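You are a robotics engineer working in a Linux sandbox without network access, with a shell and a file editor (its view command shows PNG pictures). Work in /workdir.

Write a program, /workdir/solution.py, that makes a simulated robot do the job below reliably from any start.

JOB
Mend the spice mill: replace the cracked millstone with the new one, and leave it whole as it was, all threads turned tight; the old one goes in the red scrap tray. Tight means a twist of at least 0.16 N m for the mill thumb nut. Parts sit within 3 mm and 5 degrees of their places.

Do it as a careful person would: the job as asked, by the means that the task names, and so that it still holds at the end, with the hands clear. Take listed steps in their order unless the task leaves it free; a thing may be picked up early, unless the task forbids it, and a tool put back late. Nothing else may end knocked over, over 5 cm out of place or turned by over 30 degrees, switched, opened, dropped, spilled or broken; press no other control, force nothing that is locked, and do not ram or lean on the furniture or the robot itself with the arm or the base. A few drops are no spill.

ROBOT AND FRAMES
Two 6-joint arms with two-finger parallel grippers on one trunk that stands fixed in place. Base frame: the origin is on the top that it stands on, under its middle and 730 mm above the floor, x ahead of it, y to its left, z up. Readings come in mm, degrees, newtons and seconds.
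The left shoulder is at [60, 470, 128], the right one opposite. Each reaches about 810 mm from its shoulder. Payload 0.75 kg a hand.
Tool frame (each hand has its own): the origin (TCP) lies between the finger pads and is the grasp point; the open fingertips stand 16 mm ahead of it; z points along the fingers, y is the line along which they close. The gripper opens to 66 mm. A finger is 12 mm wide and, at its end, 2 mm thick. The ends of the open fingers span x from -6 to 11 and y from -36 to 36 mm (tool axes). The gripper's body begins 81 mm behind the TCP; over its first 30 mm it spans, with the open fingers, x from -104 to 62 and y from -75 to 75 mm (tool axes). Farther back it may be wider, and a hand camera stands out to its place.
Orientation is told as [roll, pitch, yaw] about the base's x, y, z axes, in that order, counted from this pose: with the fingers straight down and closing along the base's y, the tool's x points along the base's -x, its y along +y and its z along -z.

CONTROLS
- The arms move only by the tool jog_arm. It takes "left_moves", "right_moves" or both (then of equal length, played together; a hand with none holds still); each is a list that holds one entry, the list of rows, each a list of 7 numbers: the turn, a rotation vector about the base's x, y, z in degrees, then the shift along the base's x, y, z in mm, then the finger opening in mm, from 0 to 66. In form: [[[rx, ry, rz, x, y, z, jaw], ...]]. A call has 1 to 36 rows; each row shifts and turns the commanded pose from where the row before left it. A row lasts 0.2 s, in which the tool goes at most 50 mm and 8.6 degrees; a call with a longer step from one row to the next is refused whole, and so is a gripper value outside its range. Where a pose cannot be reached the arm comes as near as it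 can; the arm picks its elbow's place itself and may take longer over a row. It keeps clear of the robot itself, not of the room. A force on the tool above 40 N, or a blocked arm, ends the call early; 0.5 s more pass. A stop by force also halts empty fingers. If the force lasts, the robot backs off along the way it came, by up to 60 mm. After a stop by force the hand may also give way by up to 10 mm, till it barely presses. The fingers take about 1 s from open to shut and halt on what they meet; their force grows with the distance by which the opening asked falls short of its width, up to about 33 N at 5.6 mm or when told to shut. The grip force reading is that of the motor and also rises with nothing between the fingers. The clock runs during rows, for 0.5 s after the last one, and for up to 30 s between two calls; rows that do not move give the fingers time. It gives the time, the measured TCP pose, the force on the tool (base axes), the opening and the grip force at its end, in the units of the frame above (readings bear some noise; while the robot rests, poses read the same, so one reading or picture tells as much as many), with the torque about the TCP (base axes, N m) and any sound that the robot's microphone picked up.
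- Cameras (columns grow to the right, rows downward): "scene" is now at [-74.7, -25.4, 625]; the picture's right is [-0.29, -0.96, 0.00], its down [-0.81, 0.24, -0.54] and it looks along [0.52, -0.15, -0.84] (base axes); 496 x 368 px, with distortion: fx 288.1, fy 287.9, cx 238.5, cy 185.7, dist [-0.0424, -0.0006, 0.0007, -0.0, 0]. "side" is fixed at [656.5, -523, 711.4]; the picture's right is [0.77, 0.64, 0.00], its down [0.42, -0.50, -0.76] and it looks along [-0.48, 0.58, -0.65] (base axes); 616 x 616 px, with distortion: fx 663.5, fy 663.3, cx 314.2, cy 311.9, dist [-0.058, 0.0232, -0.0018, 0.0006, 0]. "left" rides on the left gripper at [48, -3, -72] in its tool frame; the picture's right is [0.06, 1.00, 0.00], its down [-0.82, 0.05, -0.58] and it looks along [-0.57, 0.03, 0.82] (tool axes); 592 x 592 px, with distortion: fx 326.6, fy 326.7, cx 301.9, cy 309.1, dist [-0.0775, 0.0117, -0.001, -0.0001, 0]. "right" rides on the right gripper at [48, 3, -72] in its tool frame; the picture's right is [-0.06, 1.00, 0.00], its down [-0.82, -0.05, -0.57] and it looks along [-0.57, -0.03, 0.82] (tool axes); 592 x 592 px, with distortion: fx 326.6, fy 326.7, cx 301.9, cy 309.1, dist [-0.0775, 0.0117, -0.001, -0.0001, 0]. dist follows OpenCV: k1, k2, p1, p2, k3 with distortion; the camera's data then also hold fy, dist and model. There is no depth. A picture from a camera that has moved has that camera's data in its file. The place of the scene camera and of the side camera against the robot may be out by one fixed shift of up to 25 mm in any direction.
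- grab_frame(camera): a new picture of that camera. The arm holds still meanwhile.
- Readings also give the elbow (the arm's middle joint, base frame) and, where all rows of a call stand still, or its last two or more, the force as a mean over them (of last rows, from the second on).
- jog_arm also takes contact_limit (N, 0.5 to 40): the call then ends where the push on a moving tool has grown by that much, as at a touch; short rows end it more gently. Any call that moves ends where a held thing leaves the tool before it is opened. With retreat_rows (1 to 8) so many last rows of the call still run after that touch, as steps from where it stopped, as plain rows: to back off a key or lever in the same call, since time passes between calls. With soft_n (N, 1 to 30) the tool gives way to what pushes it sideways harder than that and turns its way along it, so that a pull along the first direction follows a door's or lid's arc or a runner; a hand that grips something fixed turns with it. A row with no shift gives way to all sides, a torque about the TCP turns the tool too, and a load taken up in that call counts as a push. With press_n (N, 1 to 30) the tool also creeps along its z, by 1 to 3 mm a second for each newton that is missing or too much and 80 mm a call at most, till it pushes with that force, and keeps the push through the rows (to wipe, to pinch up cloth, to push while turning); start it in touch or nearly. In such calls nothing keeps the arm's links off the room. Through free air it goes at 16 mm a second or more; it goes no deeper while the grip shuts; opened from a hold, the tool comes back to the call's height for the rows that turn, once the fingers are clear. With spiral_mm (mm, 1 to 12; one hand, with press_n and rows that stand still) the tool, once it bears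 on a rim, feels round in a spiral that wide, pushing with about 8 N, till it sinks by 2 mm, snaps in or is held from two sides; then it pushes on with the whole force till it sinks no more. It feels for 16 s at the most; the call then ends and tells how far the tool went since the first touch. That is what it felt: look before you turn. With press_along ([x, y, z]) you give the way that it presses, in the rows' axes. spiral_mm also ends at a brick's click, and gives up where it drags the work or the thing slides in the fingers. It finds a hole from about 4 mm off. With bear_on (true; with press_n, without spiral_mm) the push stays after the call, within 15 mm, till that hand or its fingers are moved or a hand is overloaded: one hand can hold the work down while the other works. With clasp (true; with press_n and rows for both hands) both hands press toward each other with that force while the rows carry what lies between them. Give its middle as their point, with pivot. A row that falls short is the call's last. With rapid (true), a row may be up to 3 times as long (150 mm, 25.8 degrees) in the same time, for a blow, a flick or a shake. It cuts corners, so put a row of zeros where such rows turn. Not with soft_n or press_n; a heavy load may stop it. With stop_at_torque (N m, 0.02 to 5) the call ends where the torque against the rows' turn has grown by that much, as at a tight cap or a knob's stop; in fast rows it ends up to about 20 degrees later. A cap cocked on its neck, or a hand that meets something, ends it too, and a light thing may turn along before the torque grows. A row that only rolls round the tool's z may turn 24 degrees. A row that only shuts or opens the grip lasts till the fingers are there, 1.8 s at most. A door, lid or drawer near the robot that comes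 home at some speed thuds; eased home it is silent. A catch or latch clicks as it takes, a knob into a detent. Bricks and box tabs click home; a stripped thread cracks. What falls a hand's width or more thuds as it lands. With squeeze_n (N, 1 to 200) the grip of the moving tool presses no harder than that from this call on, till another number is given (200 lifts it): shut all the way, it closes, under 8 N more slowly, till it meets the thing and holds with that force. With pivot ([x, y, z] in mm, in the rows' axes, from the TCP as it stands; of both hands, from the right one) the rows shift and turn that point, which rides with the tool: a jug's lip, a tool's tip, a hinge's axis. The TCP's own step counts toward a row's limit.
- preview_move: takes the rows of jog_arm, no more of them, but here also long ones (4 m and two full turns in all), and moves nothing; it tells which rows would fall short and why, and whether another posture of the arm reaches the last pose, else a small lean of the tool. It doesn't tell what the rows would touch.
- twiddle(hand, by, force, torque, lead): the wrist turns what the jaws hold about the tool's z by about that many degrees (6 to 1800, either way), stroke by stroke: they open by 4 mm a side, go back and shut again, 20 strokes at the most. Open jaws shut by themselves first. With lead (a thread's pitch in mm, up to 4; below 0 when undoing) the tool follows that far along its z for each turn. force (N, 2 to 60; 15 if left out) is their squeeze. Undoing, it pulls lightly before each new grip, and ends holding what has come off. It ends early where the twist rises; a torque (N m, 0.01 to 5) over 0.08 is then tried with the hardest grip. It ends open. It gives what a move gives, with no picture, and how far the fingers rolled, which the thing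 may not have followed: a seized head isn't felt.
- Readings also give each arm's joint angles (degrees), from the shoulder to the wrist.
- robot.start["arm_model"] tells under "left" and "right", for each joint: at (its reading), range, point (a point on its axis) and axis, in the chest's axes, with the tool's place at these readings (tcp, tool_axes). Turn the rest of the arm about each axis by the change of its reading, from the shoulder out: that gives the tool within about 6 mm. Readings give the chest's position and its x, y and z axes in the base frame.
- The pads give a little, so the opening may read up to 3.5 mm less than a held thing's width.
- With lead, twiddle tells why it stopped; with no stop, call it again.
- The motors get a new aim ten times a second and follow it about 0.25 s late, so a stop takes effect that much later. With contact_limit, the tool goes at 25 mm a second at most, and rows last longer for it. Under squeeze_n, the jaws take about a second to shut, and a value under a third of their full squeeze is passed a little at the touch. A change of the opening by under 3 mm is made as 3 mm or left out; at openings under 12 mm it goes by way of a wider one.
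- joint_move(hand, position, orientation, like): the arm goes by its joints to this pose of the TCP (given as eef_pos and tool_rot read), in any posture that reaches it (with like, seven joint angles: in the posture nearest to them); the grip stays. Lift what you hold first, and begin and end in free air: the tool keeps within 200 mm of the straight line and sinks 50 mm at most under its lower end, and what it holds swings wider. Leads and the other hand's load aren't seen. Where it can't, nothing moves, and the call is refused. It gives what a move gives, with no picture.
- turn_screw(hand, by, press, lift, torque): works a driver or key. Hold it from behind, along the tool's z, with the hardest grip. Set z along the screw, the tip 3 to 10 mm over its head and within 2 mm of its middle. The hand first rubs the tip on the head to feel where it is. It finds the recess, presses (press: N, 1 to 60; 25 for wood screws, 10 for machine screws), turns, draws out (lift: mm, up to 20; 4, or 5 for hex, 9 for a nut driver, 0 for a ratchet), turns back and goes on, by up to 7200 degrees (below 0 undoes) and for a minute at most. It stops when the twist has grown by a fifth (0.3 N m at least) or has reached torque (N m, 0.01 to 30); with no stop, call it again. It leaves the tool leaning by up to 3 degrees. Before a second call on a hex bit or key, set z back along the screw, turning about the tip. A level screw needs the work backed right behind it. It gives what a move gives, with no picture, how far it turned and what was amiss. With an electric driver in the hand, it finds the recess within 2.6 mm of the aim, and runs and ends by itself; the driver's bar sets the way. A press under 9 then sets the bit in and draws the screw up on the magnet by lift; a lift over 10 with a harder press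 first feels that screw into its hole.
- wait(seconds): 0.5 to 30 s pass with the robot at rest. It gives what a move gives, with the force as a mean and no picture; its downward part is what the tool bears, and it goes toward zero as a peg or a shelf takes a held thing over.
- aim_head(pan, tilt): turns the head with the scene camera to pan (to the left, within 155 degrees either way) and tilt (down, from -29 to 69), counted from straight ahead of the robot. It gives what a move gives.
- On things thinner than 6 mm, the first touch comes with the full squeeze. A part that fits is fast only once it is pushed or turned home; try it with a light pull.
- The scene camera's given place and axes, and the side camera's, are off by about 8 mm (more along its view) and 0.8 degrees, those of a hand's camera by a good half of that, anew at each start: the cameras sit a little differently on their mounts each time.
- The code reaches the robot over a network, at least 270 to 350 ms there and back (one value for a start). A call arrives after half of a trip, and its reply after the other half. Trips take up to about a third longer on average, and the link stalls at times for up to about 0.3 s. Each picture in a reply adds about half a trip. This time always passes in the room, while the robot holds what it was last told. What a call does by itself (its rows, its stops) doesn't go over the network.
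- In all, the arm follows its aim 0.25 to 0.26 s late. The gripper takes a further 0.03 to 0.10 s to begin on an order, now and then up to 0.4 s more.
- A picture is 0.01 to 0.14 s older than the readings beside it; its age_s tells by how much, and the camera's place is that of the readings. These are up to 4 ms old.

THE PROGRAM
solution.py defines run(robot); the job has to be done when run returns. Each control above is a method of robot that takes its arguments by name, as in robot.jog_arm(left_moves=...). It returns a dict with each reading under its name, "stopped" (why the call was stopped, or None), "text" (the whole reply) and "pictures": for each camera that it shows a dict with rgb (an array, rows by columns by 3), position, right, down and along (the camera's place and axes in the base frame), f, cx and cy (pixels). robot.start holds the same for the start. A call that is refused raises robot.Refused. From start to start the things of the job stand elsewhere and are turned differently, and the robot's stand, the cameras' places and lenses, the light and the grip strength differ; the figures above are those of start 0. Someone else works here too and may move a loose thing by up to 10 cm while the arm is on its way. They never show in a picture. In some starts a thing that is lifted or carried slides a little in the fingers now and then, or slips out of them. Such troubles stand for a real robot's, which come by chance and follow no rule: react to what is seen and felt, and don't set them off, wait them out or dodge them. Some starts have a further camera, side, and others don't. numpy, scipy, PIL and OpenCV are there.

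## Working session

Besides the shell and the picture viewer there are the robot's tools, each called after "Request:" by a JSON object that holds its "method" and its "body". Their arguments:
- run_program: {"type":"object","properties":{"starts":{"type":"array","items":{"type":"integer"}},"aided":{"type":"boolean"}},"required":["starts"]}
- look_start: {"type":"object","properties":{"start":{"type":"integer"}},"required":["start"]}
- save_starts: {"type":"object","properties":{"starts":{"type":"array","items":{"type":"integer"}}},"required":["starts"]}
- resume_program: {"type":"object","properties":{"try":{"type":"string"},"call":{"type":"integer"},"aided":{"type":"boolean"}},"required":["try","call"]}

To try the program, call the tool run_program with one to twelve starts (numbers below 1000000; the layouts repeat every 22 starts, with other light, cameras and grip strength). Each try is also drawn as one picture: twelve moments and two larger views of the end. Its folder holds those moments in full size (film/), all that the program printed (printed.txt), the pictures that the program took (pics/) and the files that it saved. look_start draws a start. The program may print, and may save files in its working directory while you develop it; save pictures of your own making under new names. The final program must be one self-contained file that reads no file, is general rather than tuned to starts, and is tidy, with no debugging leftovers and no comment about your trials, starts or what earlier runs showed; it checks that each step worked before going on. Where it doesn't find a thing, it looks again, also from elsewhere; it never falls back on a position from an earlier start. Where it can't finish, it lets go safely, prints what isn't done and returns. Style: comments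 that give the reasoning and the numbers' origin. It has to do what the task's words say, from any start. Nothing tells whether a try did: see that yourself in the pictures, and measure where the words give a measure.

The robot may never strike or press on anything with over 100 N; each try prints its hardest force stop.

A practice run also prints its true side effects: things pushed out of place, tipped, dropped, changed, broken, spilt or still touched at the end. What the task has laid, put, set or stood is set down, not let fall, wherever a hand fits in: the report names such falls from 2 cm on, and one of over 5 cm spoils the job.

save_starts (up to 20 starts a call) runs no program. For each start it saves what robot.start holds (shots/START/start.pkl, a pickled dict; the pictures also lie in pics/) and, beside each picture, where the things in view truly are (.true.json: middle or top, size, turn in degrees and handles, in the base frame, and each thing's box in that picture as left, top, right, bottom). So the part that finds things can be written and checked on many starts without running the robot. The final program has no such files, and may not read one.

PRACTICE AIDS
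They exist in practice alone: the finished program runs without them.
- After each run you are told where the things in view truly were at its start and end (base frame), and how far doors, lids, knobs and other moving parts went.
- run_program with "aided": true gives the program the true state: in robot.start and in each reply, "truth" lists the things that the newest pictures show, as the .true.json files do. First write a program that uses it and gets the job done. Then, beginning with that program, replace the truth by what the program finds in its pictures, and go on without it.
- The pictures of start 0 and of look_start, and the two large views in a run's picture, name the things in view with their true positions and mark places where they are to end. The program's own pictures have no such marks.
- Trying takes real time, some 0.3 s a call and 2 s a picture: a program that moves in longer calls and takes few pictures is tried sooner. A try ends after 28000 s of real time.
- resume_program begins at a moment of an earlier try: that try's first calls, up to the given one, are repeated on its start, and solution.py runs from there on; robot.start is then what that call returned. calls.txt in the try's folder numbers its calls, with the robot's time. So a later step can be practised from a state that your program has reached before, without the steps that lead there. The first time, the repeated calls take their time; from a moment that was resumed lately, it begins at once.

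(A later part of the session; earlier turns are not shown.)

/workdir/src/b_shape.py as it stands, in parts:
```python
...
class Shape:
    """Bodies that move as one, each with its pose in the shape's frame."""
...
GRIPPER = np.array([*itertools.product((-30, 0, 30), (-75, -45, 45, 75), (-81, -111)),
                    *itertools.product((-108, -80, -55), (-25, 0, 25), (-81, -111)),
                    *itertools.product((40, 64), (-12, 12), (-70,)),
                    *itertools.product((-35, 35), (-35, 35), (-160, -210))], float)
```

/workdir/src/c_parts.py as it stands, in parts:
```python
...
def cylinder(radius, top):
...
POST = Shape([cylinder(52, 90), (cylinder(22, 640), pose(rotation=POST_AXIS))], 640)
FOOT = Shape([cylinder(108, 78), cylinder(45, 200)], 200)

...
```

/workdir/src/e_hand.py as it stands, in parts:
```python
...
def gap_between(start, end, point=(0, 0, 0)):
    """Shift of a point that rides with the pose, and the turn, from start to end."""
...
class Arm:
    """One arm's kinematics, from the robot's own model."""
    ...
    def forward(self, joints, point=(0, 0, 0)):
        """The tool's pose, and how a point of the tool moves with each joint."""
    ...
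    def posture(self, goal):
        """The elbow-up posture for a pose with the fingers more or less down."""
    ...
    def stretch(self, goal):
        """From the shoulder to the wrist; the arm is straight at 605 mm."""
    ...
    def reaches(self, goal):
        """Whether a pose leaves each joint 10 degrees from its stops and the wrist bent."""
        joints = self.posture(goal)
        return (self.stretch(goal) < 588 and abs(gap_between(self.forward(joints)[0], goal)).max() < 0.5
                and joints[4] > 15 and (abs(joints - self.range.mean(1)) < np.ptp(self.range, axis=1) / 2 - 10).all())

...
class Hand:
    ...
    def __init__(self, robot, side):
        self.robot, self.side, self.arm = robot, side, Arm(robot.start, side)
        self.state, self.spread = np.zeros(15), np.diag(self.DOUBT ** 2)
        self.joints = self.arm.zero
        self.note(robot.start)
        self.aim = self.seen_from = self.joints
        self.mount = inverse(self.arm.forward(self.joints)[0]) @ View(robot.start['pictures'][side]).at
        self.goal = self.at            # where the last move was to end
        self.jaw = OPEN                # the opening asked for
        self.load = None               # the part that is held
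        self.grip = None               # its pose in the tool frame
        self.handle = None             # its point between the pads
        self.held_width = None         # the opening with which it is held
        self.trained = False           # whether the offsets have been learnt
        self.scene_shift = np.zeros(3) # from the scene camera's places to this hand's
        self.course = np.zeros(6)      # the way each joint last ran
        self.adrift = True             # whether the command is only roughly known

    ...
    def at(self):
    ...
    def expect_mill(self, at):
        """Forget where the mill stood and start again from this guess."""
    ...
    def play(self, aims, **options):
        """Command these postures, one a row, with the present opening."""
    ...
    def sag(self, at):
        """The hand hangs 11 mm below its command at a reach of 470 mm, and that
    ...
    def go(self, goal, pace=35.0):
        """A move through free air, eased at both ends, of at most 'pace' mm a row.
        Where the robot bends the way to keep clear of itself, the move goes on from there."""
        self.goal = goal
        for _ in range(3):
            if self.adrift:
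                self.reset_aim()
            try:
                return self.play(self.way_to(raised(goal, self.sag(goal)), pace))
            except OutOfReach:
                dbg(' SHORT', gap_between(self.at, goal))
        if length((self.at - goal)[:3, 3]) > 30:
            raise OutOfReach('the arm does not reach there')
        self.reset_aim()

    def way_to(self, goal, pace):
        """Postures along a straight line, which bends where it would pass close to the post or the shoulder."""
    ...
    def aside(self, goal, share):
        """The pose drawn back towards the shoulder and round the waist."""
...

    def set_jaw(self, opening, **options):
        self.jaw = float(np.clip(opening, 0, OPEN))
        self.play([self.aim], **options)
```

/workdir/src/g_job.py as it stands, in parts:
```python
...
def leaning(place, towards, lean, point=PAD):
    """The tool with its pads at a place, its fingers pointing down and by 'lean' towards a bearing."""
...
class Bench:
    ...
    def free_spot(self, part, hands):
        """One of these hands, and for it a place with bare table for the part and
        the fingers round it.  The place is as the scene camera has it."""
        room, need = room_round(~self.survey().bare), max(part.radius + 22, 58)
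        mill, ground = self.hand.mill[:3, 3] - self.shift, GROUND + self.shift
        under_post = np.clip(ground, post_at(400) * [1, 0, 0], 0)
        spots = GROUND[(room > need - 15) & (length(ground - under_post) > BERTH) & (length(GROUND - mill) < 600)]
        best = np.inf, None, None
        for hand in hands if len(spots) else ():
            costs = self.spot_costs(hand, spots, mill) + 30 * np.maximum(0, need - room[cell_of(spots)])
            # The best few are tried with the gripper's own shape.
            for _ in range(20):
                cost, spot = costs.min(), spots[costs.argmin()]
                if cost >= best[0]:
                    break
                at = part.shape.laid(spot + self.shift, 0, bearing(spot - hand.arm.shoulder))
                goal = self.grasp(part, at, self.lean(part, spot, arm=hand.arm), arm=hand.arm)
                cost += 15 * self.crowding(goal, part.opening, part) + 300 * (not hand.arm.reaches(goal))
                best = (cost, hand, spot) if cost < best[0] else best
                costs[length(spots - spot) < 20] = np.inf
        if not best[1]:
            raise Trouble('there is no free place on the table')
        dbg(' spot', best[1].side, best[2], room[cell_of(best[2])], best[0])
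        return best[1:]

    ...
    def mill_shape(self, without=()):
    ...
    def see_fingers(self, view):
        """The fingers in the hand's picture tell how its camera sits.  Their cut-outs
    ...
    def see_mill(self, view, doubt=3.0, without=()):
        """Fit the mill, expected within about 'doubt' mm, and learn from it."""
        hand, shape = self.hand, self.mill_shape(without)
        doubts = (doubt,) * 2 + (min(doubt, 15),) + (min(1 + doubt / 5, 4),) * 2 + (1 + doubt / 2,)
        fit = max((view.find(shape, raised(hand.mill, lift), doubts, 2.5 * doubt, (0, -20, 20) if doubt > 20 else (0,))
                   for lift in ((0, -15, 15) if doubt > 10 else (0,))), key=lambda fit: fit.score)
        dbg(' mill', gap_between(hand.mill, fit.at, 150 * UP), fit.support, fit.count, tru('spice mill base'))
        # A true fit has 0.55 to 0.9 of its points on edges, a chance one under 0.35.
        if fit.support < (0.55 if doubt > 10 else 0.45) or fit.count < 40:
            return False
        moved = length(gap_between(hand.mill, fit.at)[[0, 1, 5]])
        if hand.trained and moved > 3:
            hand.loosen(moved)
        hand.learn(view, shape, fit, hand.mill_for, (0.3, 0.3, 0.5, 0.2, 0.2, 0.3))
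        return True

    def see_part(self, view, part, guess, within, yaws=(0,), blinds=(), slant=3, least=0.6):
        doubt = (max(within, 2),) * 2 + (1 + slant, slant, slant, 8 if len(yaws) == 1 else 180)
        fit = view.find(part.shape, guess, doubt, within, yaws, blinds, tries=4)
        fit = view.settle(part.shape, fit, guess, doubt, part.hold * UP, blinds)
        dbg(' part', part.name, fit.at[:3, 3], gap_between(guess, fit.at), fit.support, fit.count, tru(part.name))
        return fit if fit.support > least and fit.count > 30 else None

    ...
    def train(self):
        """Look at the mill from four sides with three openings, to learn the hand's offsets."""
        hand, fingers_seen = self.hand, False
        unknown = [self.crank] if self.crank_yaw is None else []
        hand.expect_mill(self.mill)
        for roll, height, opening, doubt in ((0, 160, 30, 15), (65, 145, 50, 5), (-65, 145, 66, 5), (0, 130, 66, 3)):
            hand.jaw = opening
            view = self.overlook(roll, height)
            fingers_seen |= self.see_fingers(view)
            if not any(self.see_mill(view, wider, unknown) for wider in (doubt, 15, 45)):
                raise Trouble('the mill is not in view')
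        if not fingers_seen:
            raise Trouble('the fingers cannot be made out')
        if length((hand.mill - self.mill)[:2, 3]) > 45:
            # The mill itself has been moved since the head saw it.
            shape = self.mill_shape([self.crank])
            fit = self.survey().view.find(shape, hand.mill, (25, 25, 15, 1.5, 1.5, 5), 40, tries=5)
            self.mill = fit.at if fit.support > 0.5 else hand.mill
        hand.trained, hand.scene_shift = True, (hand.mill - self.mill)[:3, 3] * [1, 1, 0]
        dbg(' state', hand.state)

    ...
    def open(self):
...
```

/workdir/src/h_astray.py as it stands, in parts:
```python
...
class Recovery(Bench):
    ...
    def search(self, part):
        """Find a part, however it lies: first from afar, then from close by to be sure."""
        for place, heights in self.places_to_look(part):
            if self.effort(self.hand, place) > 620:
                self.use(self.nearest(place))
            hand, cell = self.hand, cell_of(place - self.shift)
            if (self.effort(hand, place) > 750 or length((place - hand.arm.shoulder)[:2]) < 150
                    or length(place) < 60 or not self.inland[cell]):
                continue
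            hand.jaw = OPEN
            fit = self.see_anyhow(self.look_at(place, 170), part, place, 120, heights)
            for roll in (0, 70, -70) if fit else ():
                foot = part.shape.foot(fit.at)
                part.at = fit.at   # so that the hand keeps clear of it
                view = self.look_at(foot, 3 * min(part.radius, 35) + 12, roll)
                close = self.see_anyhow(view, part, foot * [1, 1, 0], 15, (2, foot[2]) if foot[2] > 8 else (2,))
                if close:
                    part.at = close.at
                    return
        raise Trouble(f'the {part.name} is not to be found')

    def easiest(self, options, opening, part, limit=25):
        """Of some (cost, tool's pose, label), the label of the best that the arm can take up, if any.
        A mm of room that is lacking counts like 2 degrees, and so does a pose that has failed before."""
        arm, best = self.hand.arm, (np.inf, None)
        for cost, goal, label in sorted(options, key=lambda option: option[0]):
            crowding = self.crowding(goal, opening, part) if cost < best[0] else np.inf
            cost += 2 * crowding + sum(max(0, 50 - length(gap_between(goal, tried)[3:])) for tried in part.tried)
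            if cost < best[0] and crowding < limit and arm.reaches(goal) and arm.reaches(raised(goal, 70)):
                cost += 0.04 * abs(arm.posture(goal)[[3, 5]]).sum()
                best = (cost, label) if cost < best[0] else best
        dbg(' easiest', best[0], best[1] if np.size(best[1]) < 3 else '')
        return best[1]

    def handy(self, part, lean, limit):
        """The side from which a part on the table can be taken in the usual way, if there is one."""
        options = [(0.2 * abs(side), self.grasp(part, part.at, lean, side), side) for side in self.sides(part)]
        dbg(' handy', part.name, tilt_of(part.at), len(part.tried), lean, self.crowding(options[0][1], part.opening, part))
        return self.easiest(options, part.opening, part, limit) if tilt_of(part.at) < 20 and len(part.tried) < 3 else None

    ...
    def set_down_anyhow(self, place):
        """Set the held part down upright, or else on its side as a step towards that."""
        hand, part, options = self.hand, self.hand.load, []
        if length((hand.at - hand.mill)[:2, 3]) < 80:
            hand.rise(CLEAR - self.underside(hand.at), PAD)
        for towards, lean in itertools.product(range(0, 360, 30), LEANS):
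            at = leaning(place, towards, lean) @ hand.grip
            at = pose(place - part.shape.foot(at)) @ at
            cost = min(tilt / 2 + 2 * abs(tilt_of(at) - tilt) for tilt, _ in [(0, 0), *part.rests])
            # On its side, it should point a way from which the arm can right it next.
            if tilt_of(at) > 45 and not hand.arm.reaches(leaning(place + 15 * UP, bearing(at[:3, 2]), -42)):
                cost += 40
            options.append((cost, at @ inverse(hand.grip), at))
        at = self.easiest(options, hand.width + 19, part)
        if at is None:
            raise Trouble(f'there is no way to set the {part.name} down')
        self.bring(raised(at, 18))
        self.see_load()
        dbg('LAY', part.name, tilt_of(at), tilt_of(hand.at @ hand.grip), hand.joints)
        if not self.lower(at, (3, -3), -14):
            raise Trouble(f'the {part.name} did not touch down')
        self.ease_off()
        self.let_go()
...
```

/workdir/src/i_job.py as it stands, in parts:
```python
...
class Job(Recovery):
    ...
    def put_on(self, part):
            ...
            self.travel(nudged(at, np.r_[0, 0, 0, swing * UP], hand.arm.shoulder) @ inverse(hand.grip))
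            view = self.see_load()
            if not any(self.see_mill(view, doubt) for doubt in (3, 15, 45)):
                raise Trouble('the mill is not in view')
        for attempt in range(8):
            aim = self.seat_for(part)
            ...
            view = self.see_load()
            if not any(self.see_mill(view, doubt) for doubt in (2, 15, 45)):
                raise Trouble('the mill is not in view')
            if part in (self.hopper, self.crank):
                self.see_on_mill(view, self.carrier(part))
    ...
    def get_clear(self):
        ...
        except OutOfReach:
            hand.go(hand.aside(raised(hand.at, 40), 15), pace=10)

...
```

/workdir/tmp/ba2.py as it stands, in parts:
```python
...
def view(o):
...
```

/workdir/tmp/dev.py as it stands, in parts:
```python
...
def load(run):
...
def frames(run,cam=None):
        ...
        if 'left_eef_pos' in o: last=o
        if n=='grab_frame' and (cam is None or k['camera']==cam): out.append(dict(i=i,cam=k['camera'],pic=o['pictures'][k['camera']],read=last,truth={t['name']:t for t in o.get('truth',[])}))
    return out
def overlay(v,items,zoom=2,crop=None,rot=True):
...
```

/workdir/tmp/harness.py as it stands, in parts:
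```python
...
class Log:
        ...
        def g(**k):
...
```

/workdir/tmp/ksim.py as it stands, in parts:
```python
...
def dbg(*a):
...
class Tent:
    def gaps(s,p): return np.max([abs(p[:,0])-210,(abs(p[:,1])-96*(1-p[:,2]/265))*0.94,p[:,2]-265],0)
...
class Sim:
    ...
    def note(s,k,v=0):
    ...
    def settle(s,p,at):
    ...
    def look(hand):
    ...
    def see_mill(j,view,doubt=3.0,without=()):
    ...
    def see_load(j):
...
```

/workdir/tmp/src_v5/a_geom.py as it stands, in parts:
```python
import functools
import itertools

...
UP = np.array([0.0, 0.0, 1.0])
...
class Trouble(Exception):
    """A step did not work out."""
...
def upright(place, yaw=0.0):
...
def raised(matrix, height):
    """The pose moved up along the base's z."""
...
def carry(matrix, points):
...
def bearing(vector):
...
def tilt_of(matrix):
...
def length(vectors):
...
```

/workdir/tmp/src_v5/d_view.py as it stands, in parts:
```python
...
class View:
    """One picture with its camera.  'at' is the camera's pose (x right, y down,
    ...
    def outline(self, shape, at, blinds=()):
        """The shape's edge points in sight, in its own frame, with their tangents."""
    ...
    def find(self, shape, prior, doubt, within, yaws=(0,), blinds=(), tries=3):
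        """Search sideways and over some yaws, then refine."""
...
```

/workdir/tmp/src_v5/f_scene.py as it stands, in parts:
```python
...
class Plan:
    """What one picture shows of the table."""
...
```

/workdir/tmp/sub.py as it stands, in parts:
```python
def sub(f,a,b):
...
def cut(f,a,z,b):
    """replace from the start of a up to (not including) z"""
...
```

```bash
cd /workdir; cat tmp/sub.py; cat tmp/harness.py; cat tmp/mk.py; cat tmp/k_a.txt | tail -1; grep -n -m12 -E "fingers| mill |TROUBLE" runs/025_start3/out.txt
```

```text
def sub(f,a,b):
    f='/workdir/src/'+f; s=open(f).read(); assert s.count(a)==1,(f,a,s.count(a)); open(f,'w').write(s.replace(a,b))
def cut(f,a,z,b):
    """replace from the start of a up to (not including) z"""
    f='/workdir/src/'+f; s=open(f).read(); assert s.count(a)==1,(f,a,s.count(a)); i=s.index(a); j=s.index(z,i+1) if z else len(s); open(f,'w').write(s[:i]+b+s[j:])
A,B,C,D,E,F,G,H,I='a_geom.py b_shape.py c_parts.py d_view.py e_hand.py f_scene.py g_job.py h_astray.py i_job.py'.split()


# ---- dev harness ----
import pickle, time, traceback
np.set_printoptions(suppress=True,precision=1,linewidth=250)
class Overtime(BaseException): pass
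class Log:
    def __init__(s,robot):
        s.r=robot; s.start=robot.start; s.last=robot.start; s.log=[('start',{},robot.start)]; s.Refused=robot.Refused; s.out=open('out.txt','w'); s.n=0; s.truth={t['name']:t for t in robot.start.get('truth',[])}; s.t0=time.time(); s.wall=0
    def __getattr__(s,n):
        f=getattr(s.r,n)
        def g(**k):
            if s.last['clock']>SIM_CAP or time.time()-s.t0>WALL_CAP: raise Overtime()
            t=time.time(); o=f(**k); s.n+=1; s.wall+=time.time()-t
            s.log.append((n,k,{**o,'wall':time.time()-t,'pictures':{c:{**p,'rgb':cv2.imencode('.png',p['rgb'])[1]} for c,p in o.get('pictures',{}).items()}}))
            if 'left_eef_pos' in o: s.last=o
            if 'truth' in o: s.truth.update({t['name']:t for t in o['truth']})
            if o.get('stopped'): dbg('STOPPED',o['stopped'])
            if 'heard' in o.get('text',''): dbg('SOUND',[l for l in o['text'].split('\n') if 'heard' in l])
            return o
        return g
    def save(s): dbg('WALL',time.time()-s.t0,'in calls',s.wall,'cpu',time.process_time()); pickle.dump(s.log,open('log.pkl','wb')); s.out.flush()
LOG=None; SIM_CAP=2200; WALL_CAP=10000
def dbg(*a):
    print(f'[{LOG.n} {LOG.last["clock"]:.0f}s]',*[round(float(x),2) if isinstance(x,(float,np.floating)) else x for x in a],file=LOG.out,flush=True)
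def fz(h): return np.array(h.reply[h.side+'_wrist_force']).round().astype(int)
def tru(name):
    t=LOG.truth.get(name)
    return '' if not t else 'T'+str([*[int(x) for x in t.get('centre',t.get('top'))],int(t['yaw']),t.get('tilt')]).replace(' ','')
main=run
def run(robot):
    global LOG
    LOG=Log(robot)
    try: main(LOG)
    except (Exception,Overtime): print(traceback.format_exc()[-700:]); dbg(traceback.format_exc()[-1200:])
    finally: LOG.save()
import sys,glob
src=''.join(open(f).read() for f in sorted(glob.glob('/workdir/src/[a-y]_*.py')))
open('/workdir/solution.py','w').write(src+open('/workdir/tmp/harness.py').read()+''.join(open(f).read() for f in sys.argv[1:]))
compile(open('/workdir/solution.py').read(),'s','exec')
10 L10 ok 1401s   
3:[10 25s]  fingers [-1.6  0.  -5.8 -0.3  0.  -0.3] 0.96
4:[10 25s]  mill [ 17.3 -19.6  -6.7   1.9  -1.3   1.3] 0.42 677 T[170,-5,82,70,0]
5:[10 25s]  mill [ 17.3 -19.6  -6.7   1.9  -1.3   1.3] 0.42 677 T[170,-5,82,70,0]
6:[10 25s]  mill [ 14.4 -18.4  -2.9   1.5  -3.2   0.7] 0.47 666 T[170,-5,82,70,0]
7:[10 25s] TROUBLE the mill is not in view
13:[18 46s]  fingers [ 0.  -0.  -0.1 -0.1  0.  -0.1] 0.97
14:[18 46s]  mill [ 18.8 -15.8   1.4   1.1  -1.7  -1.5] 0.45 664 T[170,-5,82,70,0]
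15:[18 46s]  mill [ 18.8 -15.8   1.4   1.1  -1.7  -1.5] 0.45 664 T[170,-5,82,70,0]
16:[18 46s]  mill [ 13.6 -16.8  -0.4   1.2  -4.1  -0.2] 0.56 663 T[170,-5,82,70,0]
17:[20 65s]  fingers [ 0.1  0.1  0.5 -0.1 -0.  -0. ] 0.96
18:[20 65s]  mill [-0.8  0.7  2.4 -0.4 -0.3 -1. ] 0.69 680 T[170,-5,82,70,0]
19:[22 73s]  fingers [ 0.   0.1  0.1  0.  -0.1  0. ] 0.98
```

```bash
cd /workdir/tmp; cat > t5.py <<'E'
from dev import *
import dev
dev.dbg=lambda *a: print(*a); dev.tru=lambda n:''; dev.fz=lambda h:''
L=load('025_start3'); 
for i,(n,k,o) in enumerate(L[:11]): print(i,n,k.get('camera',''))
class R:
    Refused=Exception; start=L[0][2]
j=Job(R); side=L[10][1]['camera']; h=[x for x in j.hands if x.side==side][0]; j.hand=h
h.note(L[9][2]); R.grab_frame=staticmethod(lambda **k:L[10][2]); h.robot=R
import re
sc=[l for l in open('/workdir/runs/025_start3/out.txt') if 'scene' in l][0]; print(sc)
p=Plan(View([o for n,k,o in L if n=='grab_frame' and k['camera']=='scene'][0]['pictures']['scene']))
m=p.find(j.mill_shape([j.crank]), 'brass', 70, 52, range(0, 90, 15)); h.expect_mill(m.at)
v=h.look(); j.see_fingers(v); shape=j.mill_shape([j.crank]); doubt=15
doubts = (doubt,) * 2 + (min(doubt, 15),) + (min(1 + doubt / 5, 4),) * 2 + (1 + doubt / 2,)
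ims=[]
for lift in (0,-15,15):
    f=v.find(shape,raised(h.mill,lift),doubts,2.5*doubt); print(lift,gap_between(h.mill,f.at,150*UP),f.support,f.score)
    t=time.time(); g=v.settle(shape,f,h.mill,doubts,90*UP); print('  ',gap_between(h.mill,g.at,150*UP),g.support,g.score,time.time()-t)
ims=[overlay(v,[(shape,f.at)],crop=20),overlay(v,[(shape,g.at)],crop=20)]
cv2.imwrite('m.png',np.hstack([cv2.resize(i,(700,700)) for i in ims])[...,::-1])
E
python3 t5.py
```

```text
0 start 
1 aim_head 
2 joint_move 
3 jog_arm 
4 jog_arm 
5 joint_move 
6 jog_arm 
7 jog_arm 
8 grab_frame scene
9 jog_arm 
10 grab_frame left
[8 14s] scene [169.1  11.5  -5.7] 0.8 [132.7 239.4 -14.4] 1.0 [ 104.  -258.2  -12.2] 0.87

 fingers [-1.65  0.03 -5.77 -0.28  0.   -0.29] 0.96
0 [ 17.31 -19.64  -6.65   1.87  -1.27   1.31] 0.42097488921713444 0.3092677182113629
   [ 13.05 -15.6    2.18   0.99  -4.57  -1.13] 0.639269406392694 0.4876730128181069 6.387167453765869
-15 [ 19.09 -18.83 -12.71   0.72   0.57  -1.19] 0.4143484626647145 0.29566062043947267
   [ 13.07 -15.57   2.2    0.97  -4.57  -1.14] 0.6407914764079148 0.4894564735106377 6.0414650440216064
15 [ 17.46 -13.82   3.82   0.74  -1.01  -0.85] 0.40718562874251496 0.2908284126218234
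   [ 13.03 -15.39   2.46   0.93  -4.6   -1.08] 0.6337386018237082 0.49000087744530935 6.2909417152404785
```

```bash
cd /workdir; python3 - <<'E'
exec(open('tmp/sub.py').read())
sub(G,"""        dbg(' mill', gap_between(hand.mill, fit.at, 150 * UP)""","""        if doubt > 10 and fit.support < 0.65:
            fit = view.settle(shape, fit, hand.mill, doubts, 90 * UP)
        dbg(' mill', gap_between(hand.mill, fit.at, 150 * UP)""")
sub(G,"""    def see_part(self, view, part, guess""","""    def seek_mill(self, view, doubt, without=()):
        \"\"\"Fit the mill, searching wider if need be.  A held hood can hide all but some
        50 of its 700 edge points; if these give no fit, the look before has to do.\"\"\"
        hidden = self.hand.load and len(view.outline(self.mill_shape(), self.hand.mill)[0]) < 100
        if not any(self.see_mill(view, wider, without) or hidden for wider in sorted({doubt, 15, 45})):
            raise Trouble('the mill is not in view')

    def see_part(self, view, part, guess""")
sub(G,"""            if not any(self.see_mill(view, wider, unknown) for wider in (doubt, 15, 45)):
                raise Trouble('the mill is not in view')
""","""            self.seek_mill(view, doubt, unknown)
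""")
sub(I,"""            view = self.see_load()
            if not any(self.see_mill(view, doubt) for doubt in (3, 15, 45)):
                raise Trouble('the mill is not in view')
""","""            self.seek_mill(self.see_load(), 3)
""")
sub(I,"""            if not any(self.see_mill(view, doubt) for doubt in (2, 15, 45)):
                raise Trouble('the mill is not in view')
""","""            self.seek_mill(view, 2)
""")
sub(H,"""            for roll in (0, 70, -70) if fit else ():
""","""            if fit and fit.support > 0.78 and tilt_of(fit.at) < 5:
                part.at = fit.at
                return
            for roll in (0, 70, -70) if fit else ():
""")
sub(H,"first from afar, then from close by to be sure.","first from afar, then from close by unless it plainly stands upright.")
E
cd tmp; (timeout 575 python3 ksim.py all 0:10 > k_a.txt 2>&1 &) ; timeout 575 python3 ksim.py all 10:20 > k_b.txt 2>&1; cat k_a.txt k_b.txt
```

```text
0 L0 ok 1483s  ['slip lstone [ 121. -270.] 0 @399', 'move sleeve [ 303. -233.] @482'] ['held thing left tool', 'drive sleeve has moved']
1 L1 ok 1693s  ['move sleeve [-99. 183.] @447', 'slip  crank [ 27. 227.] 90 @670'] ['drive sleeve has moved', 'held thing left tool']
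2 L2 ok 1510s {'body/mill crank': (-3, 750)} ['move l hood [ 204. -166.] @519', 'slip mb nut [ 53. 113.] 0 @736'] ['mill hood has moved', 'held thing left tool']
3 L3 ok 1905s {'body/mill crank': (0, 137), 'fingers/mill': (-4, 135)} ['slip mb nut [106.  80.] 0 @107', 'slip l hood [ 264. -154.] 90 @303', 'move lstone [ 146. -326.] @602'] ['held thing left tool x2', 'new millstone has moved']
4 L4 FAIL 833s {'SHORT body': (0, 398)} ['move lstone [150. 344.] @382'] ['new millstone has moved', 'arm does not reach there x7', 'Giving up.', 'arm does not reach there', 'Not done: fit new millstone; fit drive sleeve; fit mill hood']
5 L5 FAIL 471s {'SHORT body': (0, 146)} ['slip mb nut [  -6. -169.] 90 @79'] ['held thing left tool', 'arm does not reach there x7', 'Giving up.', 'Not done: take off mill thumb nut; take off mill crank; take']
6 L6 FAIL 1532s {'body/leaflet': (-40, 622), 'SHORT body': (0, 803)} ['move hopper [ 336. -139.] @593', 'slip mb nut [  57. -121.] 90 @735'] ['mill hopper has moved', 'held thing left tool', 'arm does not reach there x7', 'Giving up.', 'arm does not reach there x3', 'Not done: turn thumb nut tight; check crank; take hands away']
7 L7 ok 1408s  ['move lstone [ -14. -181.] @380'] ['new millstone has moved']
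8 L8 ok 1512s   
9 L9 ok 1439s  ['move lstone [281. 378.] @384'] ['new millstone has moved']
10 L10 ok 2112s {'SHORT body': (0, 571), 'fingers/mill hood': (-14, 597)} ['move lstone [125. 183.] @375', 'slip l hood [ 240. -425.] 137 @550'] ['new millstone has moved', 'held thing left tool', 'arm does not reach there x4']
11 L11 ok 1736s {'fingers/mill hood': (-2, 557)} ['slip sleeve [ 67. 110.] 91 @477', 'move hopper [  56. -174.] @727'] ['held thing left tool', 'mill hopper has moved']
12 L12 ok 1431s  ['move sleeve [193.  56.] @452'] ['drive sleeve has moved']
13 L13 ok 1910s {'fingers/board': (-3, 157)} ['slip  crank [ 233. -263.] 90 @125', 'slip l hood [222. -93.] 90 @274', 'move lstone [ 158. -171.] @510', 'slip sleeve [205. -35.] 0 @613'] ['held thing left tool x2', 'new millstone has moved', 'held thing left tool']
14 L14 ok 1761s {'fingers/mill hood': (-11, 577)} ['slip l hood [  -2. -105.] 180 @537', 'move l hood [ 416. -400.] @664'] ['held thing left tool', 'mill hood has moved']
15 L15 ok 1579s  ['move lstone [  78. -155.] @379', 'slip  crank [ 231. -352.] 0 @739'] ['new millstone has moved', 'held thing left tool']
16 L16 ok 1695s  ['slip sleeve [270. 100.] 91 @291', 'slip l hood [ 41. 283.] 0 @627'] ['held thing left tool x2']
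17 L17 ok 1985s  ['slip l hood [ 93. 116.] 0 @242', 'move l hood [110. 119.] @256', 'slip sleeve [ 171. -275.] 91 @349', 'slip sleeve [ 337. -344.] 91 @565'] ['held thing left tool', 'mill hood has moved', 'held thing left tool x2']
18 L18 FAIL 1388s {'SHORT body': (0, 740)} ['move l hood [ -34. -220.] @511', 'slip  crank [ 250. -322.] 90 @668'] ['mill hood has moved', 'held thing left tool', 'arm does not reach there x7', 'Giving up.', 'arm does not reach there x3', 'Not done: fit mill crank; turn thumb nut tight; check crank;']
19 L19 ok 1461s  ['move l hood [ 268. -219.] @523'] ['mill hood has moved']
```

```bash
cd /workdir/tmp; (timeout 300 python3 ksim.py all 4 -v > k4.txt 2>&1; timeout 300 python3 ksim.py all 6 -v > k6.txt 2>&1 ) & timeout 300 python3 ksim.py all 5 -v > k5.txt 2>&1; timeout 300 python3 ksim.py all 18 -v > k18.txt 2>&1; wait; for k in 4 5 6 18; do echo "== $k"; head -1 k$k.txt; grep -B7 -A7 -m1 "sim short" k$k.txt | cut -c1-200; done
```

```text
== 4
mill [154.   3.] -116.00000000000001 stone [195. 282.] tray [  84. -222.] leaf [466. -46.] -103.0
Trouble: the new millstone has moved
[388 705] TROUBLE the new millstone has moved
[394 712]  SEATED? new millstone False [0. 0. 0.] 0.0 -30.0
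[396 716]  sim: not seen new millstone [-44.99  61.83  -3.  ] (True, 336)
[396 716]  handy new millstone 0.0 1 5 0
[396 716]  easiest 22.4 60
[396 716] PICK UP new millstone [-60.05 -28.76 155.72   5.8   51.12 -69.01]
[398 722]  sim short [-58.52 -36.96 150.39   4.99  64.55 -66.02] -1.8 [151.79 350.6   85.13]
[398 722]  SHORT [ -0.65  -4.75 -10.86  -0.09   0.01  -0.06]
[400 724]  sim short [-58.94 -36.42 150.7    4.99  63.66 -66.46] -0.9 [151.3  349.05  82.28]
[400 724]  SHORT [-0.33 -2.37 -4.88 -0.05  0.01 -0.03]
[402 726]  sim short [-58.94 -36.42 150.7    4.99  63.66 -66.46] -0.9 [151.3  349.05  82.28]
[402 726]  SHORT [-0.33 -2.37 -3.76 -0.05  0.01 -0.03]
[404 729]  sim short [-59.62 -34.87 151.52   5.11  61.35 -67.39] -2.8 [150.91 346.29  74.49]
Trouble: the arm does not reach there
== 5
mill [176. -47.] 97.0 stone [ 197. -257.] tray [152. 193.] leaf [-240.  -20.] 74.0
[92 251] PICK UP mill thumb nut [102.24   3.1  128.37   0.    48.58  -8.03]
[112 282]  easiest 46.5 
[120 297] LAY mill thumb nut 90.0 90.0 [ 98.05 -12.4  141.7    0.04  50.74  37.99]
[139 348]  handy mill thumb nut 90.0 0 0 14.8
[142 359]  spot right [  40. -140.    0.] 58.0 1139.7
[142 359]  easiest 37.1 (0, np.float64(-40.0))
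[142 359] PICK UP mill thumb nut [134.37 -12.6  162.18 -68.94  41.61 -47.33]
[146 373]  sim short [147.74 -31.51 157.   -46.88  62.41 -66.57] -1.5 [   7.86 -284.23   88.4 ]
[146 373]  SHORT [  4.97  10.46 -33.59  -0.12   0.03   0.03]
[148 376]  sim short [147.48 -30.51 157.59 -47.65  61.2  -65.36] -1.5 [   8.21 -283.51   83.62]
[148 376]  SHORT [  4.49   9.46 -28.74  -0.22   0.06   0.06]
[150 379]  sim short [146.5  -28.89 158.41 -48.99  59.   -63.87] -1.4 [   9.21 -281.39   76.31]
[150 379]  SHORT [  3.84   8.08 -22.97  -0.3    0.08   0.08]
[152 382]  sim short [143.79 -24.05 160.27 -52.45  53.57 -60.06] -3.0 [  13.48 -277.96   56.11]
Trouble: the arm does not reach there
== 6
mill [172. -20.] -121.0 stone [229. 189.] tray [ 125. -231.] leaf [477.  -9.] -98.0
[750 1294] PICK UP mill thumb nut [ 88.99   4.29 127.46   3.29  38.55 -14.41]
[770 1325]  easiest 45.8 
[778 1341] LAY mill thumb nut 90.0 90.0 [102.6   -6.62 136.38  -3.32  40.57  14.89]
[796 1390]  handy mill thumb nut 90.0 0 0 13.5
[799 1400]  spot right [ 245. -335.    0.] 58.0 1358.6
[799 1400]  easiest 20.0 (0, np.float64(-40.0))
[799 1400] PICK UP mill thumb nut [ 110.73  -10.32  159.9  -120.02   15.24  -42.98]
[803 1416]  sim short [ 119.1   -34.04  158.    -45.95   26.86 -114.29] -2.0 [  -1.53 -226.06   90.52]
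[803 1416]  SHORT [  5.15  10.37 -34.41  -0.21   0.13   0.17]
[805 1419]  sim short [ 118.98  -32.73  158.74  -49.24   25.44 -110.76] -8.0 [  -1.17 -225.34   84.62]
[805 1419]  SHORT [  4.66   9.38 -28.32  -0.39   0.24   0.3 ]
[807 1422]  sim short [ 117.98  -30.71  159.48  -53.34   23.02 -106.93] -6.5 [  -0.13 -223.24   76.77]
[807 1422]  SHORT [  3.98   8.01 -21.51  -0.54   0.32   0.39]
[809 1425]  sim short [ 114.05  -25.43  160.1   -57.83   17.18 -103.97] -10.7 [   2.95 -219.47   56.91]
Trouble: the arm does not reach there
== 18
mill [170. -83.] 75.0 stone [ 154. -245.] tray [173. 192.] leaf [-220.    0.] 90.0
[681 1155] PICK UP mill crank [ 21.88 -11.75 146.23  -0.    45.57  -1.91]
[705 1190]  easiest 45.5 
[713 1203] LAY mill crank 90.0 90.0 [ 46.35  -0.1  128.53  -0.01  51.62 -13.67]
[735 1259]  handy mill crank 90.0 0 0 14.4
[738 1267]  spot right [ 255. -360.    0.] 68.0 1398.3
[738 1267]  easiest 22.4 (0, np.float64(-40.0))
[738 1267] PICK UP mill crank [ 34.68  -8.71 159.   114.6   17.6   44.4 ]
[740 1275]  sim short [ 28.16 -36.29 159.1   44.65  29.12 113.72] -1.6 [ 232.03 -300.27   89.8 ]
[740 1275]  SHORT [  4.41   0.39 -12.8   -0.31  -0.07  -0.36]
[742 1277]  sim short [ 28.19 -36.55 159.23  44.64  29.27 113.77] -1.6 [ 231.05 -300.36   89.95]
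[742 1277]  SHORT [ 4.41  0.39 -9.94 -0.31 -0.07 -0.36]
[744 1280]  sim short [ 28.21 -35.08 159.55  46.51  27.84 111.6 ] -6.2 [ 233.25 -300.17   85.02]
[744 1280]  SHORT [ 2.2   0.19 -3.54 -0.18 -0.03 -0.2 ]
[746 1282]  sim short [ 27.61 -32.59 160.19  51.29  26.11 105.83] -14.3 [ 236.28 -300.24   76.81]
Trouble: the arm does not reach there
```

```bash
cd /workdir/tmp; for k in 4 5 ; do echo "== $k"; grep -A28 -m1 "TROUBLE the arm" k$k.txt | grep -v ^Trouble| cut -c1-160; done; python3 - <<'E'
from dev import *
LAY=pickle.load(open('/workdir/tmp/lay.pkl','rb'))
a=Arm(LAY[0]['start'],'right'); print(a.range, a.points)
E
```

```text
== 4
[404 729] TROUBLE the arm does not reach there
[405 730]  sim short [-59.21 -35.64 151.2    5.06  62.42 -66.87] -0.2 [151.22 347.94  77.96]
[407 733]  sim short [-57.93 -38.27 150.16   4.89  65.98 -65.25] -5.4 [151.42 353.87  89.44]
[407 733]  SHORT [ 0.56 16.39 35.13 -0.01  0.01 -0.01]
[409 737]  sim short [-57.93 -38.16 150.31   4.9   65.72 -65.29] -6.4 [151.42 353.84  88.46]
[409 737]  SHORT [ 0.53 15.58 34.46 -0.01  0.02 -0.01]
[411 740]  sim short [-57.79 -38.36 150.3    4.89  65.92 -65.12] -5.9 [151.44 354.5   89.  ]
[411 740]  SHORT [ 0.51 14.8  33.82 -0.01  0.02 -0.01]
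[411 740] TROUBLE the arm does not reach there
[412 741]  sim short [-58.27 -37.34 150.8    4.96  64.44 -65.75] -7.0 [151.37 352.34  84.09]
[414 745]  sim short [-56.96 -39.87 149.69   4.8   67.97 -64.1 ] -5.7 [151.46 358.26  95.61]
[414 745]  SHORT [ 0.26 16.39 35.09 -0.01  0.01 -0.01]
[416 748]  sim short [-56.96 -39.77 149.83   4.81  67.73 -64.13] -6.1 [151.46 358.23  94.67]
[416 748]  SHORT [ 0.25 15.58 34.37 -0.01  0.02 -0.01]
[418 751]  sim short [-56.81 -39.98 149.81   4.8   67.94 -63.96] -6.2 [151.47 358.89  95.25]
[418 751]  SHORT [ 0.24 14.81 33.68 -0.01  0.02 -0.01]
[418 751] TROUBLE the arm does not reach there
[419 753]  sim short [-57.31 -39.01 150.34   4.87  66.49 -64.6 ] -6.8 [151.44 356.73  90.36]
[421 756]  sim short [-55.96 -41.42 149.15   4.71  69.98 -62.93] -2.7 [151.42 362.66 101.91]
[421 756]  SHORT [-0.05 16.4  35.04 -0.01  0.01 -0.01]
[423 759]  sim short [-55.97 -41.34 149.29   4.72  69.76 -62.96] -3.6 [151.42 362.63 101.01]
[423 759]  SHORT [-0.05 15.58 34.28 -0.01  0.01 -0.01]
[425 763]  sim short [-55.81 -41.54 149.25   4.71  69.97 -62.78] -3.0 [151.42 363.29 101.63]
[425 763]  SHORT [-0.04 14.81 33.55 -0.01  0.02 -0.01]
[425 763] TROUBLE the arm does not reach there
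[426 764]  sim short [-56.32 -40.62 149.81   4.77  68.55 -63.42] -7.7 [151.42 361.13  96.75]
== 5
[152 382] TROUBLE the arm does not reach there
[153 383]  sim short [144.31 -24.87 159.93 -51.81  54.57 -60.71] -2.5 [  12.6  -278.39   59.73]
[155 387]  sim short [147.28 -27.57 159.09 -49.45  58.7  -61.85] -2.7 [  10.13 -283.78   70.65]
[155 387]  SHORT [ -6.85 -14.9   35.8   -0.31   0.08   0.06]
[157 390]  sim short [147.29 -27.18 159.28 -49.73  58.34 -61.31] -2.6 [  10.14 -283.75   69.03]
[157 390]  SHORT [ -6.51 -14.16  35.84  -0.38   0.1    0.07]
[159 394]  sim short [147.63 -27.17 159.32 -49.69  58.53 -61.03] -2.6 [   9.86 -284.35   69.  ]
[159 394]  SHORT [ -6.19 -13.46  35.87  -0.45   0.12   0.08]
[159 394] TROUBLE the arm does not reach there
[160 395]  sim short [146.58 -25.89 159.78 -50.79  56.76 -60.16] -2.6 [  10.77 -282.38   63.8 ]
[162 398]  sim short [149.54 -28.51 158.87 -48.55  60.91 -61.2 ] -2.6 [   8.37 -287.8    74.76]
[162 398]  SHORT [ -6.64 -14.99  35.75  -0.29   0.07   0.05]
[164 402]  sim short [149.55 -28.15 159.05 -48.8   60.56 -60.71] -2.8 [   8.38 -287.78   73.2 ]
[164 402]  SHORT [ -6.31 -14.25  35.72  -0.36   0.09   0.06]
[166 405]  sim short [149.88 -28.15 159.08 -48.74  60.76 -60.46] -2.9 [   8.11 -288.38   73.22]
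[166 405]  SHORT [ -5.99 -13.55  35.69  -0.43   0.1    0.08]
[166 405] TROUBLE the arm does not reach there
[167 406]  sim short [148.84 -26.92 159.57 -49.75  58.99 -59.66] -2.6 [   8.99 -286.4    68.04]
[169 410]  sim short [151.78 -29.45 158.58 -47.65  63.16 -60.6 ] -2.5 [   6.67 -291.86   79.05]
[169 410]  SHORT [ -6.42 -15.09  35.69  -0.27   0.06   0.05]
[171 413]  sim short [151.79 -29.11 158.76 -47.86  62.82 -60.15] -2.5 [   6.68 -291.83   77.54]
[171 413]  SHORT [ -6.1  -14.34  35.61  -0.34   0.07   0.06]
[173 416]  sim short [152.12 -29.13 158.78 -47.79  63.02 -59.92] -2.5 [   6.42 -292.44   77.61]
[173 416]  SHORT [ -5.8  -13.63  35.52  -0.4    0.08   0.07]
[173 416] TROUBLE the arm does not reach there
[174 418]  sim short [151.08 -27.95 159.29 -48.73  61.25 -59.19] -3.3 [   7.27 -290.45   72.45]
[[-175.  175.]
 [-104.   70.]
 [   2.  178.]
 [-175.  175.]
 [-105.  126.]
 [-175.  175.]] [[  60.19 -469.98   80.  ]
 [  60.19 -469.98  128.  ]
 [ 103.47 -419.46  426.6 ]
 [ 229.81 -271.71  473.5 ]
 [ 292.98 -197.88  497.  ]
 [ 291.98 -199.08  392.3 ]]
```

```bash
cd /workdir; python3 - <<'E'
exec(open('tmp/sub.py').read())
sub(C,"FOOT = Shape([cylinder(108, 78), cylinder(45, 200)], 200)","FOOT = Shape([cylinder(115, 85), cylinder(45, 200)], 200)")
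sub(E,'''        """Whether a pose leaves each joint 10 degrees from its stops and the wrist bent."""
        joints = self.posture(goal)
        return (self.stretch(goal) < 588 and abs(gap_between(self.forward(joints)[0], goal)).max() < 0.5
''','''        """Whether a pose leaves each joint 10 degrees from its stops, the wrist bent, and the robot's body clear."""
        joints, gripper = self.posture(goal), carry(goal, GRIPPER)
        return (self.stretch(goal) < 588 and abs(gap_between(self.forward(joints)[0], goal)).max() < 0.5
                and POST.gaps(gripper).min() > 0 and FOOT.gaps(gripper - self.shoulder * [1, 1, 0]).min() > 3
''')
sub(E,"""        self.goal = self.at            # where the last move was to end
""","""        self.goal = self.at            # where the last move was to end
        self.haven = self.at           # where the last one through free air did end
""")
sub(E,"""            try:
                return self.play(self.way_to(raised(goal, self.sag(goal)), pace))
            except OutOfReach:
                dbg(' SHORT', gap_between(self.at, goal))
""","""            with contextlib.suppress(OutOfReach):
                self.play(self.way_to(raised(goal, self.sag(goal)), pace))
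                self.haven = goal
                return
            dbg(' SHORT', gap_between(self.at, goal))
""")
sub(A,"import functools\n","import contextlib\nimport functools\n")
sub(I,"            hand.go(hand.aside(raised(hand.at, 40), 15), pace=10)","            hand.go(hand.haven, pace=15)")
cut(H,"    def easiest(","    def handy(",'''    def easiest(self, options, opening, part, limit=25):
        """Of some (cost, tool's pose, label), the label of the best that the arm can take up, if any.
        A mm of room that is lacking counts like 2 degrees, and so does a pose that has failed before."""
        hand, best = self.hand, (np.inf, None)
        for cost, goal, label in sorted(options, key=lambda option: option[0]):
            crowding = self.crowding(goal, opening, part) if cost < best[0] else np.inf
            cost += 2 * crowding + sum(max(0, 50 - length(gap_between(goal, tried))) for tried in part.tried)
            if cost < best[0] and crowding < limit and hand.gets_to(goal):
                cost += 0.04 * abs(hand.arm.posture(goal)[[3, 5]]).sum()
                best = (cost, label) if cost < best[0] else best
        dbg(' easiest', best[0], best[1] if np.size(best[1]) < 3 else '')
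        return best[1]

''')
sub(H,"not hand.arm.reaches(leaning(place + 15 * UP, bearing(at[:3, 2]), -42))","not hand.gets_to(leaning(place + 15 * UP, bearing(at[:3, 2]), -45))")
sub(G,"300 * (not hand.arm.reaches(goal))","300 * (not hand.gets_to(goal))")
sub(E,"    def set_jaw(",'''    def gets_to(self, goal):
        """Whether the arm reaches a pose, and also the start of the way down to it."""
        return self.arm.reaches(goal) and self.arm.reaches(self.aside(raised(goal, 70), 14))

    def set_jaw(''')
E
cd tmp; (timeout 575 python3 ksim.py all 4,5,6,2,3 > k_a.txt 2>&1 &) ; timeout 575 python3 ksim.py all 18,10,14,11,13 > k_b.txt 2>&1; cat k_a.txt k_b.txt
```

```text
4 L4 ok 1434s  ['move lstone [190. 362.] @382'] ['new millstone has moved']
5 L5 ok 2043s {'fingers/mill hopper': (-11, 747)} ['slip mb nut [  -6. -169.] 90 @79', 'slip hopper [  20. -201.] 90 @268', 'slip hopper [-114. -261.] 90 @745'] ['held thing left tool x3']
6 L6 ok 1628s {'fingers/leaflet': (-14, 620), 'body/leaflet': (-9, 620)} ['move hopper [ 336. -139.] @593', 'slip mb nut [ 97. -87.] 90 @735'] ['mill hopper has moved', 'held thing left tool']
2 L2 ok 1450s {'mill hood/board': (-8, 551)} ['move l hood [ 204. -166.] @519'] ['mill hood has moved']
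3 L3 ok 1780s {'body/mill crank': (0, 137), 'fingers/mill': (-4, 135)} ['slip mb nut [106.  80.] 0 @107', 'slip l hood [ 264. -154.] 90 @303'] ['held thing left tool x2']
18 L18 ok 1679s  ['move l hood [ -34. -220.] @511', 'slip  crank [ 256. -304.] 90 @668'] ['mill hood has moved', 'held thing left tool']
10 L10 ok 1697s {'fingers/mill hood': (-10, 577)} ['move lstone [125. 183.] @375', 'slip l hood [ 240. -425.] 137 @550'] ['new millstone has moved', 'held thing left tool']
14 L14 ok 1760s {'fingers/mill hood': (-11, 577)} ['slip l hood [  -2. -105.] 180 @537', 'move l hood [ 416. -400.] @664'] ['held thing left tool', 'mill hood has moved']
11 L11 ok 1734s {'fingers/mill hood': (-2, 557)} ['slip sleeve [ 67. 110.] 91 @477', 'move hopper [  56. -174.] @727'] ['held thing left tool', 'mill hopper has moved']
13 L13 ok 1911s {'fingers/board': (-3, 157)} ['slip  crank [ 233. -263.] 90 @125', 'slip l hood [222. -93.] 90 @274', 'move lstone [ 158. -171.] @510', 'slip sleeve [205. -35.] 0 @614'] ['held thing left tool x2', 'new millstone has moved', 'held thing left tool']
```

```bash
cd /workdir/tmp; (timeout 300 python3 ksim.py all 5 -v > k5.txt 2>&1; timeout 300 python3 ksim.py all 3 -v > k3.txt 2>&1 ) & timeout 300 python3 ksim.py all 6 -v > k6.txt 2>&1; timeout 300 python3 ksim.py all 2 -v > k2.txt 2>&1; wait; show(){ echo "== $1"; head -1 k$1.txt; awk -F'[][ ]' -v a=$2 -v b=$3 '/^\[/&&$2>=a&&$2<=b' k$1.txt | cut -c1-170; }; show 5 730 775; show 6 590 640; show 3 105 160; show 2 515 560
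```

```text
== 5
mill [176. -47.] 97.0 stone [ 197. -257.] tray [152. 193.] leaf [-240.  -20.] 74.0
[744 1389] PUT ON mill hopper
[745 1392] SIM slip hopper [-114. -261.] 90 @745
[745 1392] TROUBLE the held thing left the tool
[756 1432]  handy mill hopper 90.0 0 0 11.3
[759 1444]  spot right [  35. -220.    0.] 57.9 1241.5
[759 1444]  easiest 33.0 (180, np.float64(0.0))
[759 1444] PICK UP mill hopper [131.25  -7.44 137.65   0.03  49.83  16.15]
== 6
mill [172. -20.] -121.0 stone [229. 189.] tray [ 125. -231.] leaf [477.  -9.] -98.0
[590 1009]  SEATED? mill hood True [0. 0. 0.] 0.0 -0.0
[590 1009]  SEATED? mill hopper False [0. 0. 0.] 0.0 0.0
[593 1015]  handy mill hopper 0.0 0 0 0
[593 1015]  easiest 0.0 0
[593 1015] SIM move hopper [ 336. -139.] @593
[593 1015] PICK UP mill hopper [ 58.54  14.81 108.77  -0.    56.47  -0.03]
[599 1024]  sim: not seen mill hopper [76.79  4.74 -0.  ] (True, 87)
[599 1024] TROUBLE the mill hopper has moved
[605 1031]  SEATED? mill hopper False [0. 0. 0.] 0.0 0.0
[607 1035]  sim: not seen mill hopper [76.79  4.74 -3.  ] (True, 171)
[607 1035]  handy mill hopper 0.0 1 0 14.0
[607 1035]  easiest 28.0 0
[607 1035] PICK UP mill hopper [50.13 22.63 96.3  -0.   61.12 -0.03]
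[626 1060] PUT ON mill hopper
== 3
mill [170.  -5.] 70.0 stone [ 101. -271.] tray [131. 218.] leaf [-226.  101.] 105.00000000000001
[107 240] SIM slip mb nut [106.  80.] 0 @107
[107 240] TROUBLE the held thing left the tool
[117 267]  handy mill thumb nut 0.0 0 0 15.5
[117 267]  easiest 41.4 -120
[120 276]  spot left [  0. 180.   0.] 57.9 1237.7
[123 285]  handy mill thumb nut 0.0 0 0 15.5
[123 285]  easiest 31.0 0
[123 285] PICK UP mill thumb nut [-83.21  18.13 107.38   0.    54.54   0.04]
[147 323] SET DOWN mill thumb nut [ 18.38 157.02   0.  ]
[156 334]  touched 0.0 
== 2
mill [151.  31.] 96.00000000000001 stone [  29. -231.] tray [176. 236.] leaf [-203.  -63.] 91.0
[516 896]  SEATED? drive sleeve True [0. 0. 0.] 0.0 1.5
[516 896]  SEATED? mill hood False [0. 0. 0.] 0.0 0.0
[519 901]  handy mill hood 0.0 0 20 0
[519 901]  easiest 0.0 0
[519 901] SIM move l hood [ 204. -166.] @519
[519 901] PICK UP mill hood [ 69.93   0.84 122.86   0.01  36.33  -0.06]
[525 911]  sim: not seen mill hood [ 12.17 -56.62  -0.  ] (True, 156)
[525 911] TROUBLE the mill hood has moved
[531 918]  SEATED? mill hood False [0. 0. 0.] 0.0 0.0
[535 925]  sim: not seen mill hood [ 12.17 -56.62  -3.  ] (True, 295)
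[535 925]  handy mill hood 0.0 1 20 0
[535 925]  easiest 0.0 0
[535 925] PICK UP mill hood [ 64.66  -7.38 132.49   0.01  34.93  -0.06]
[554 951] PUT ON mill hood
```

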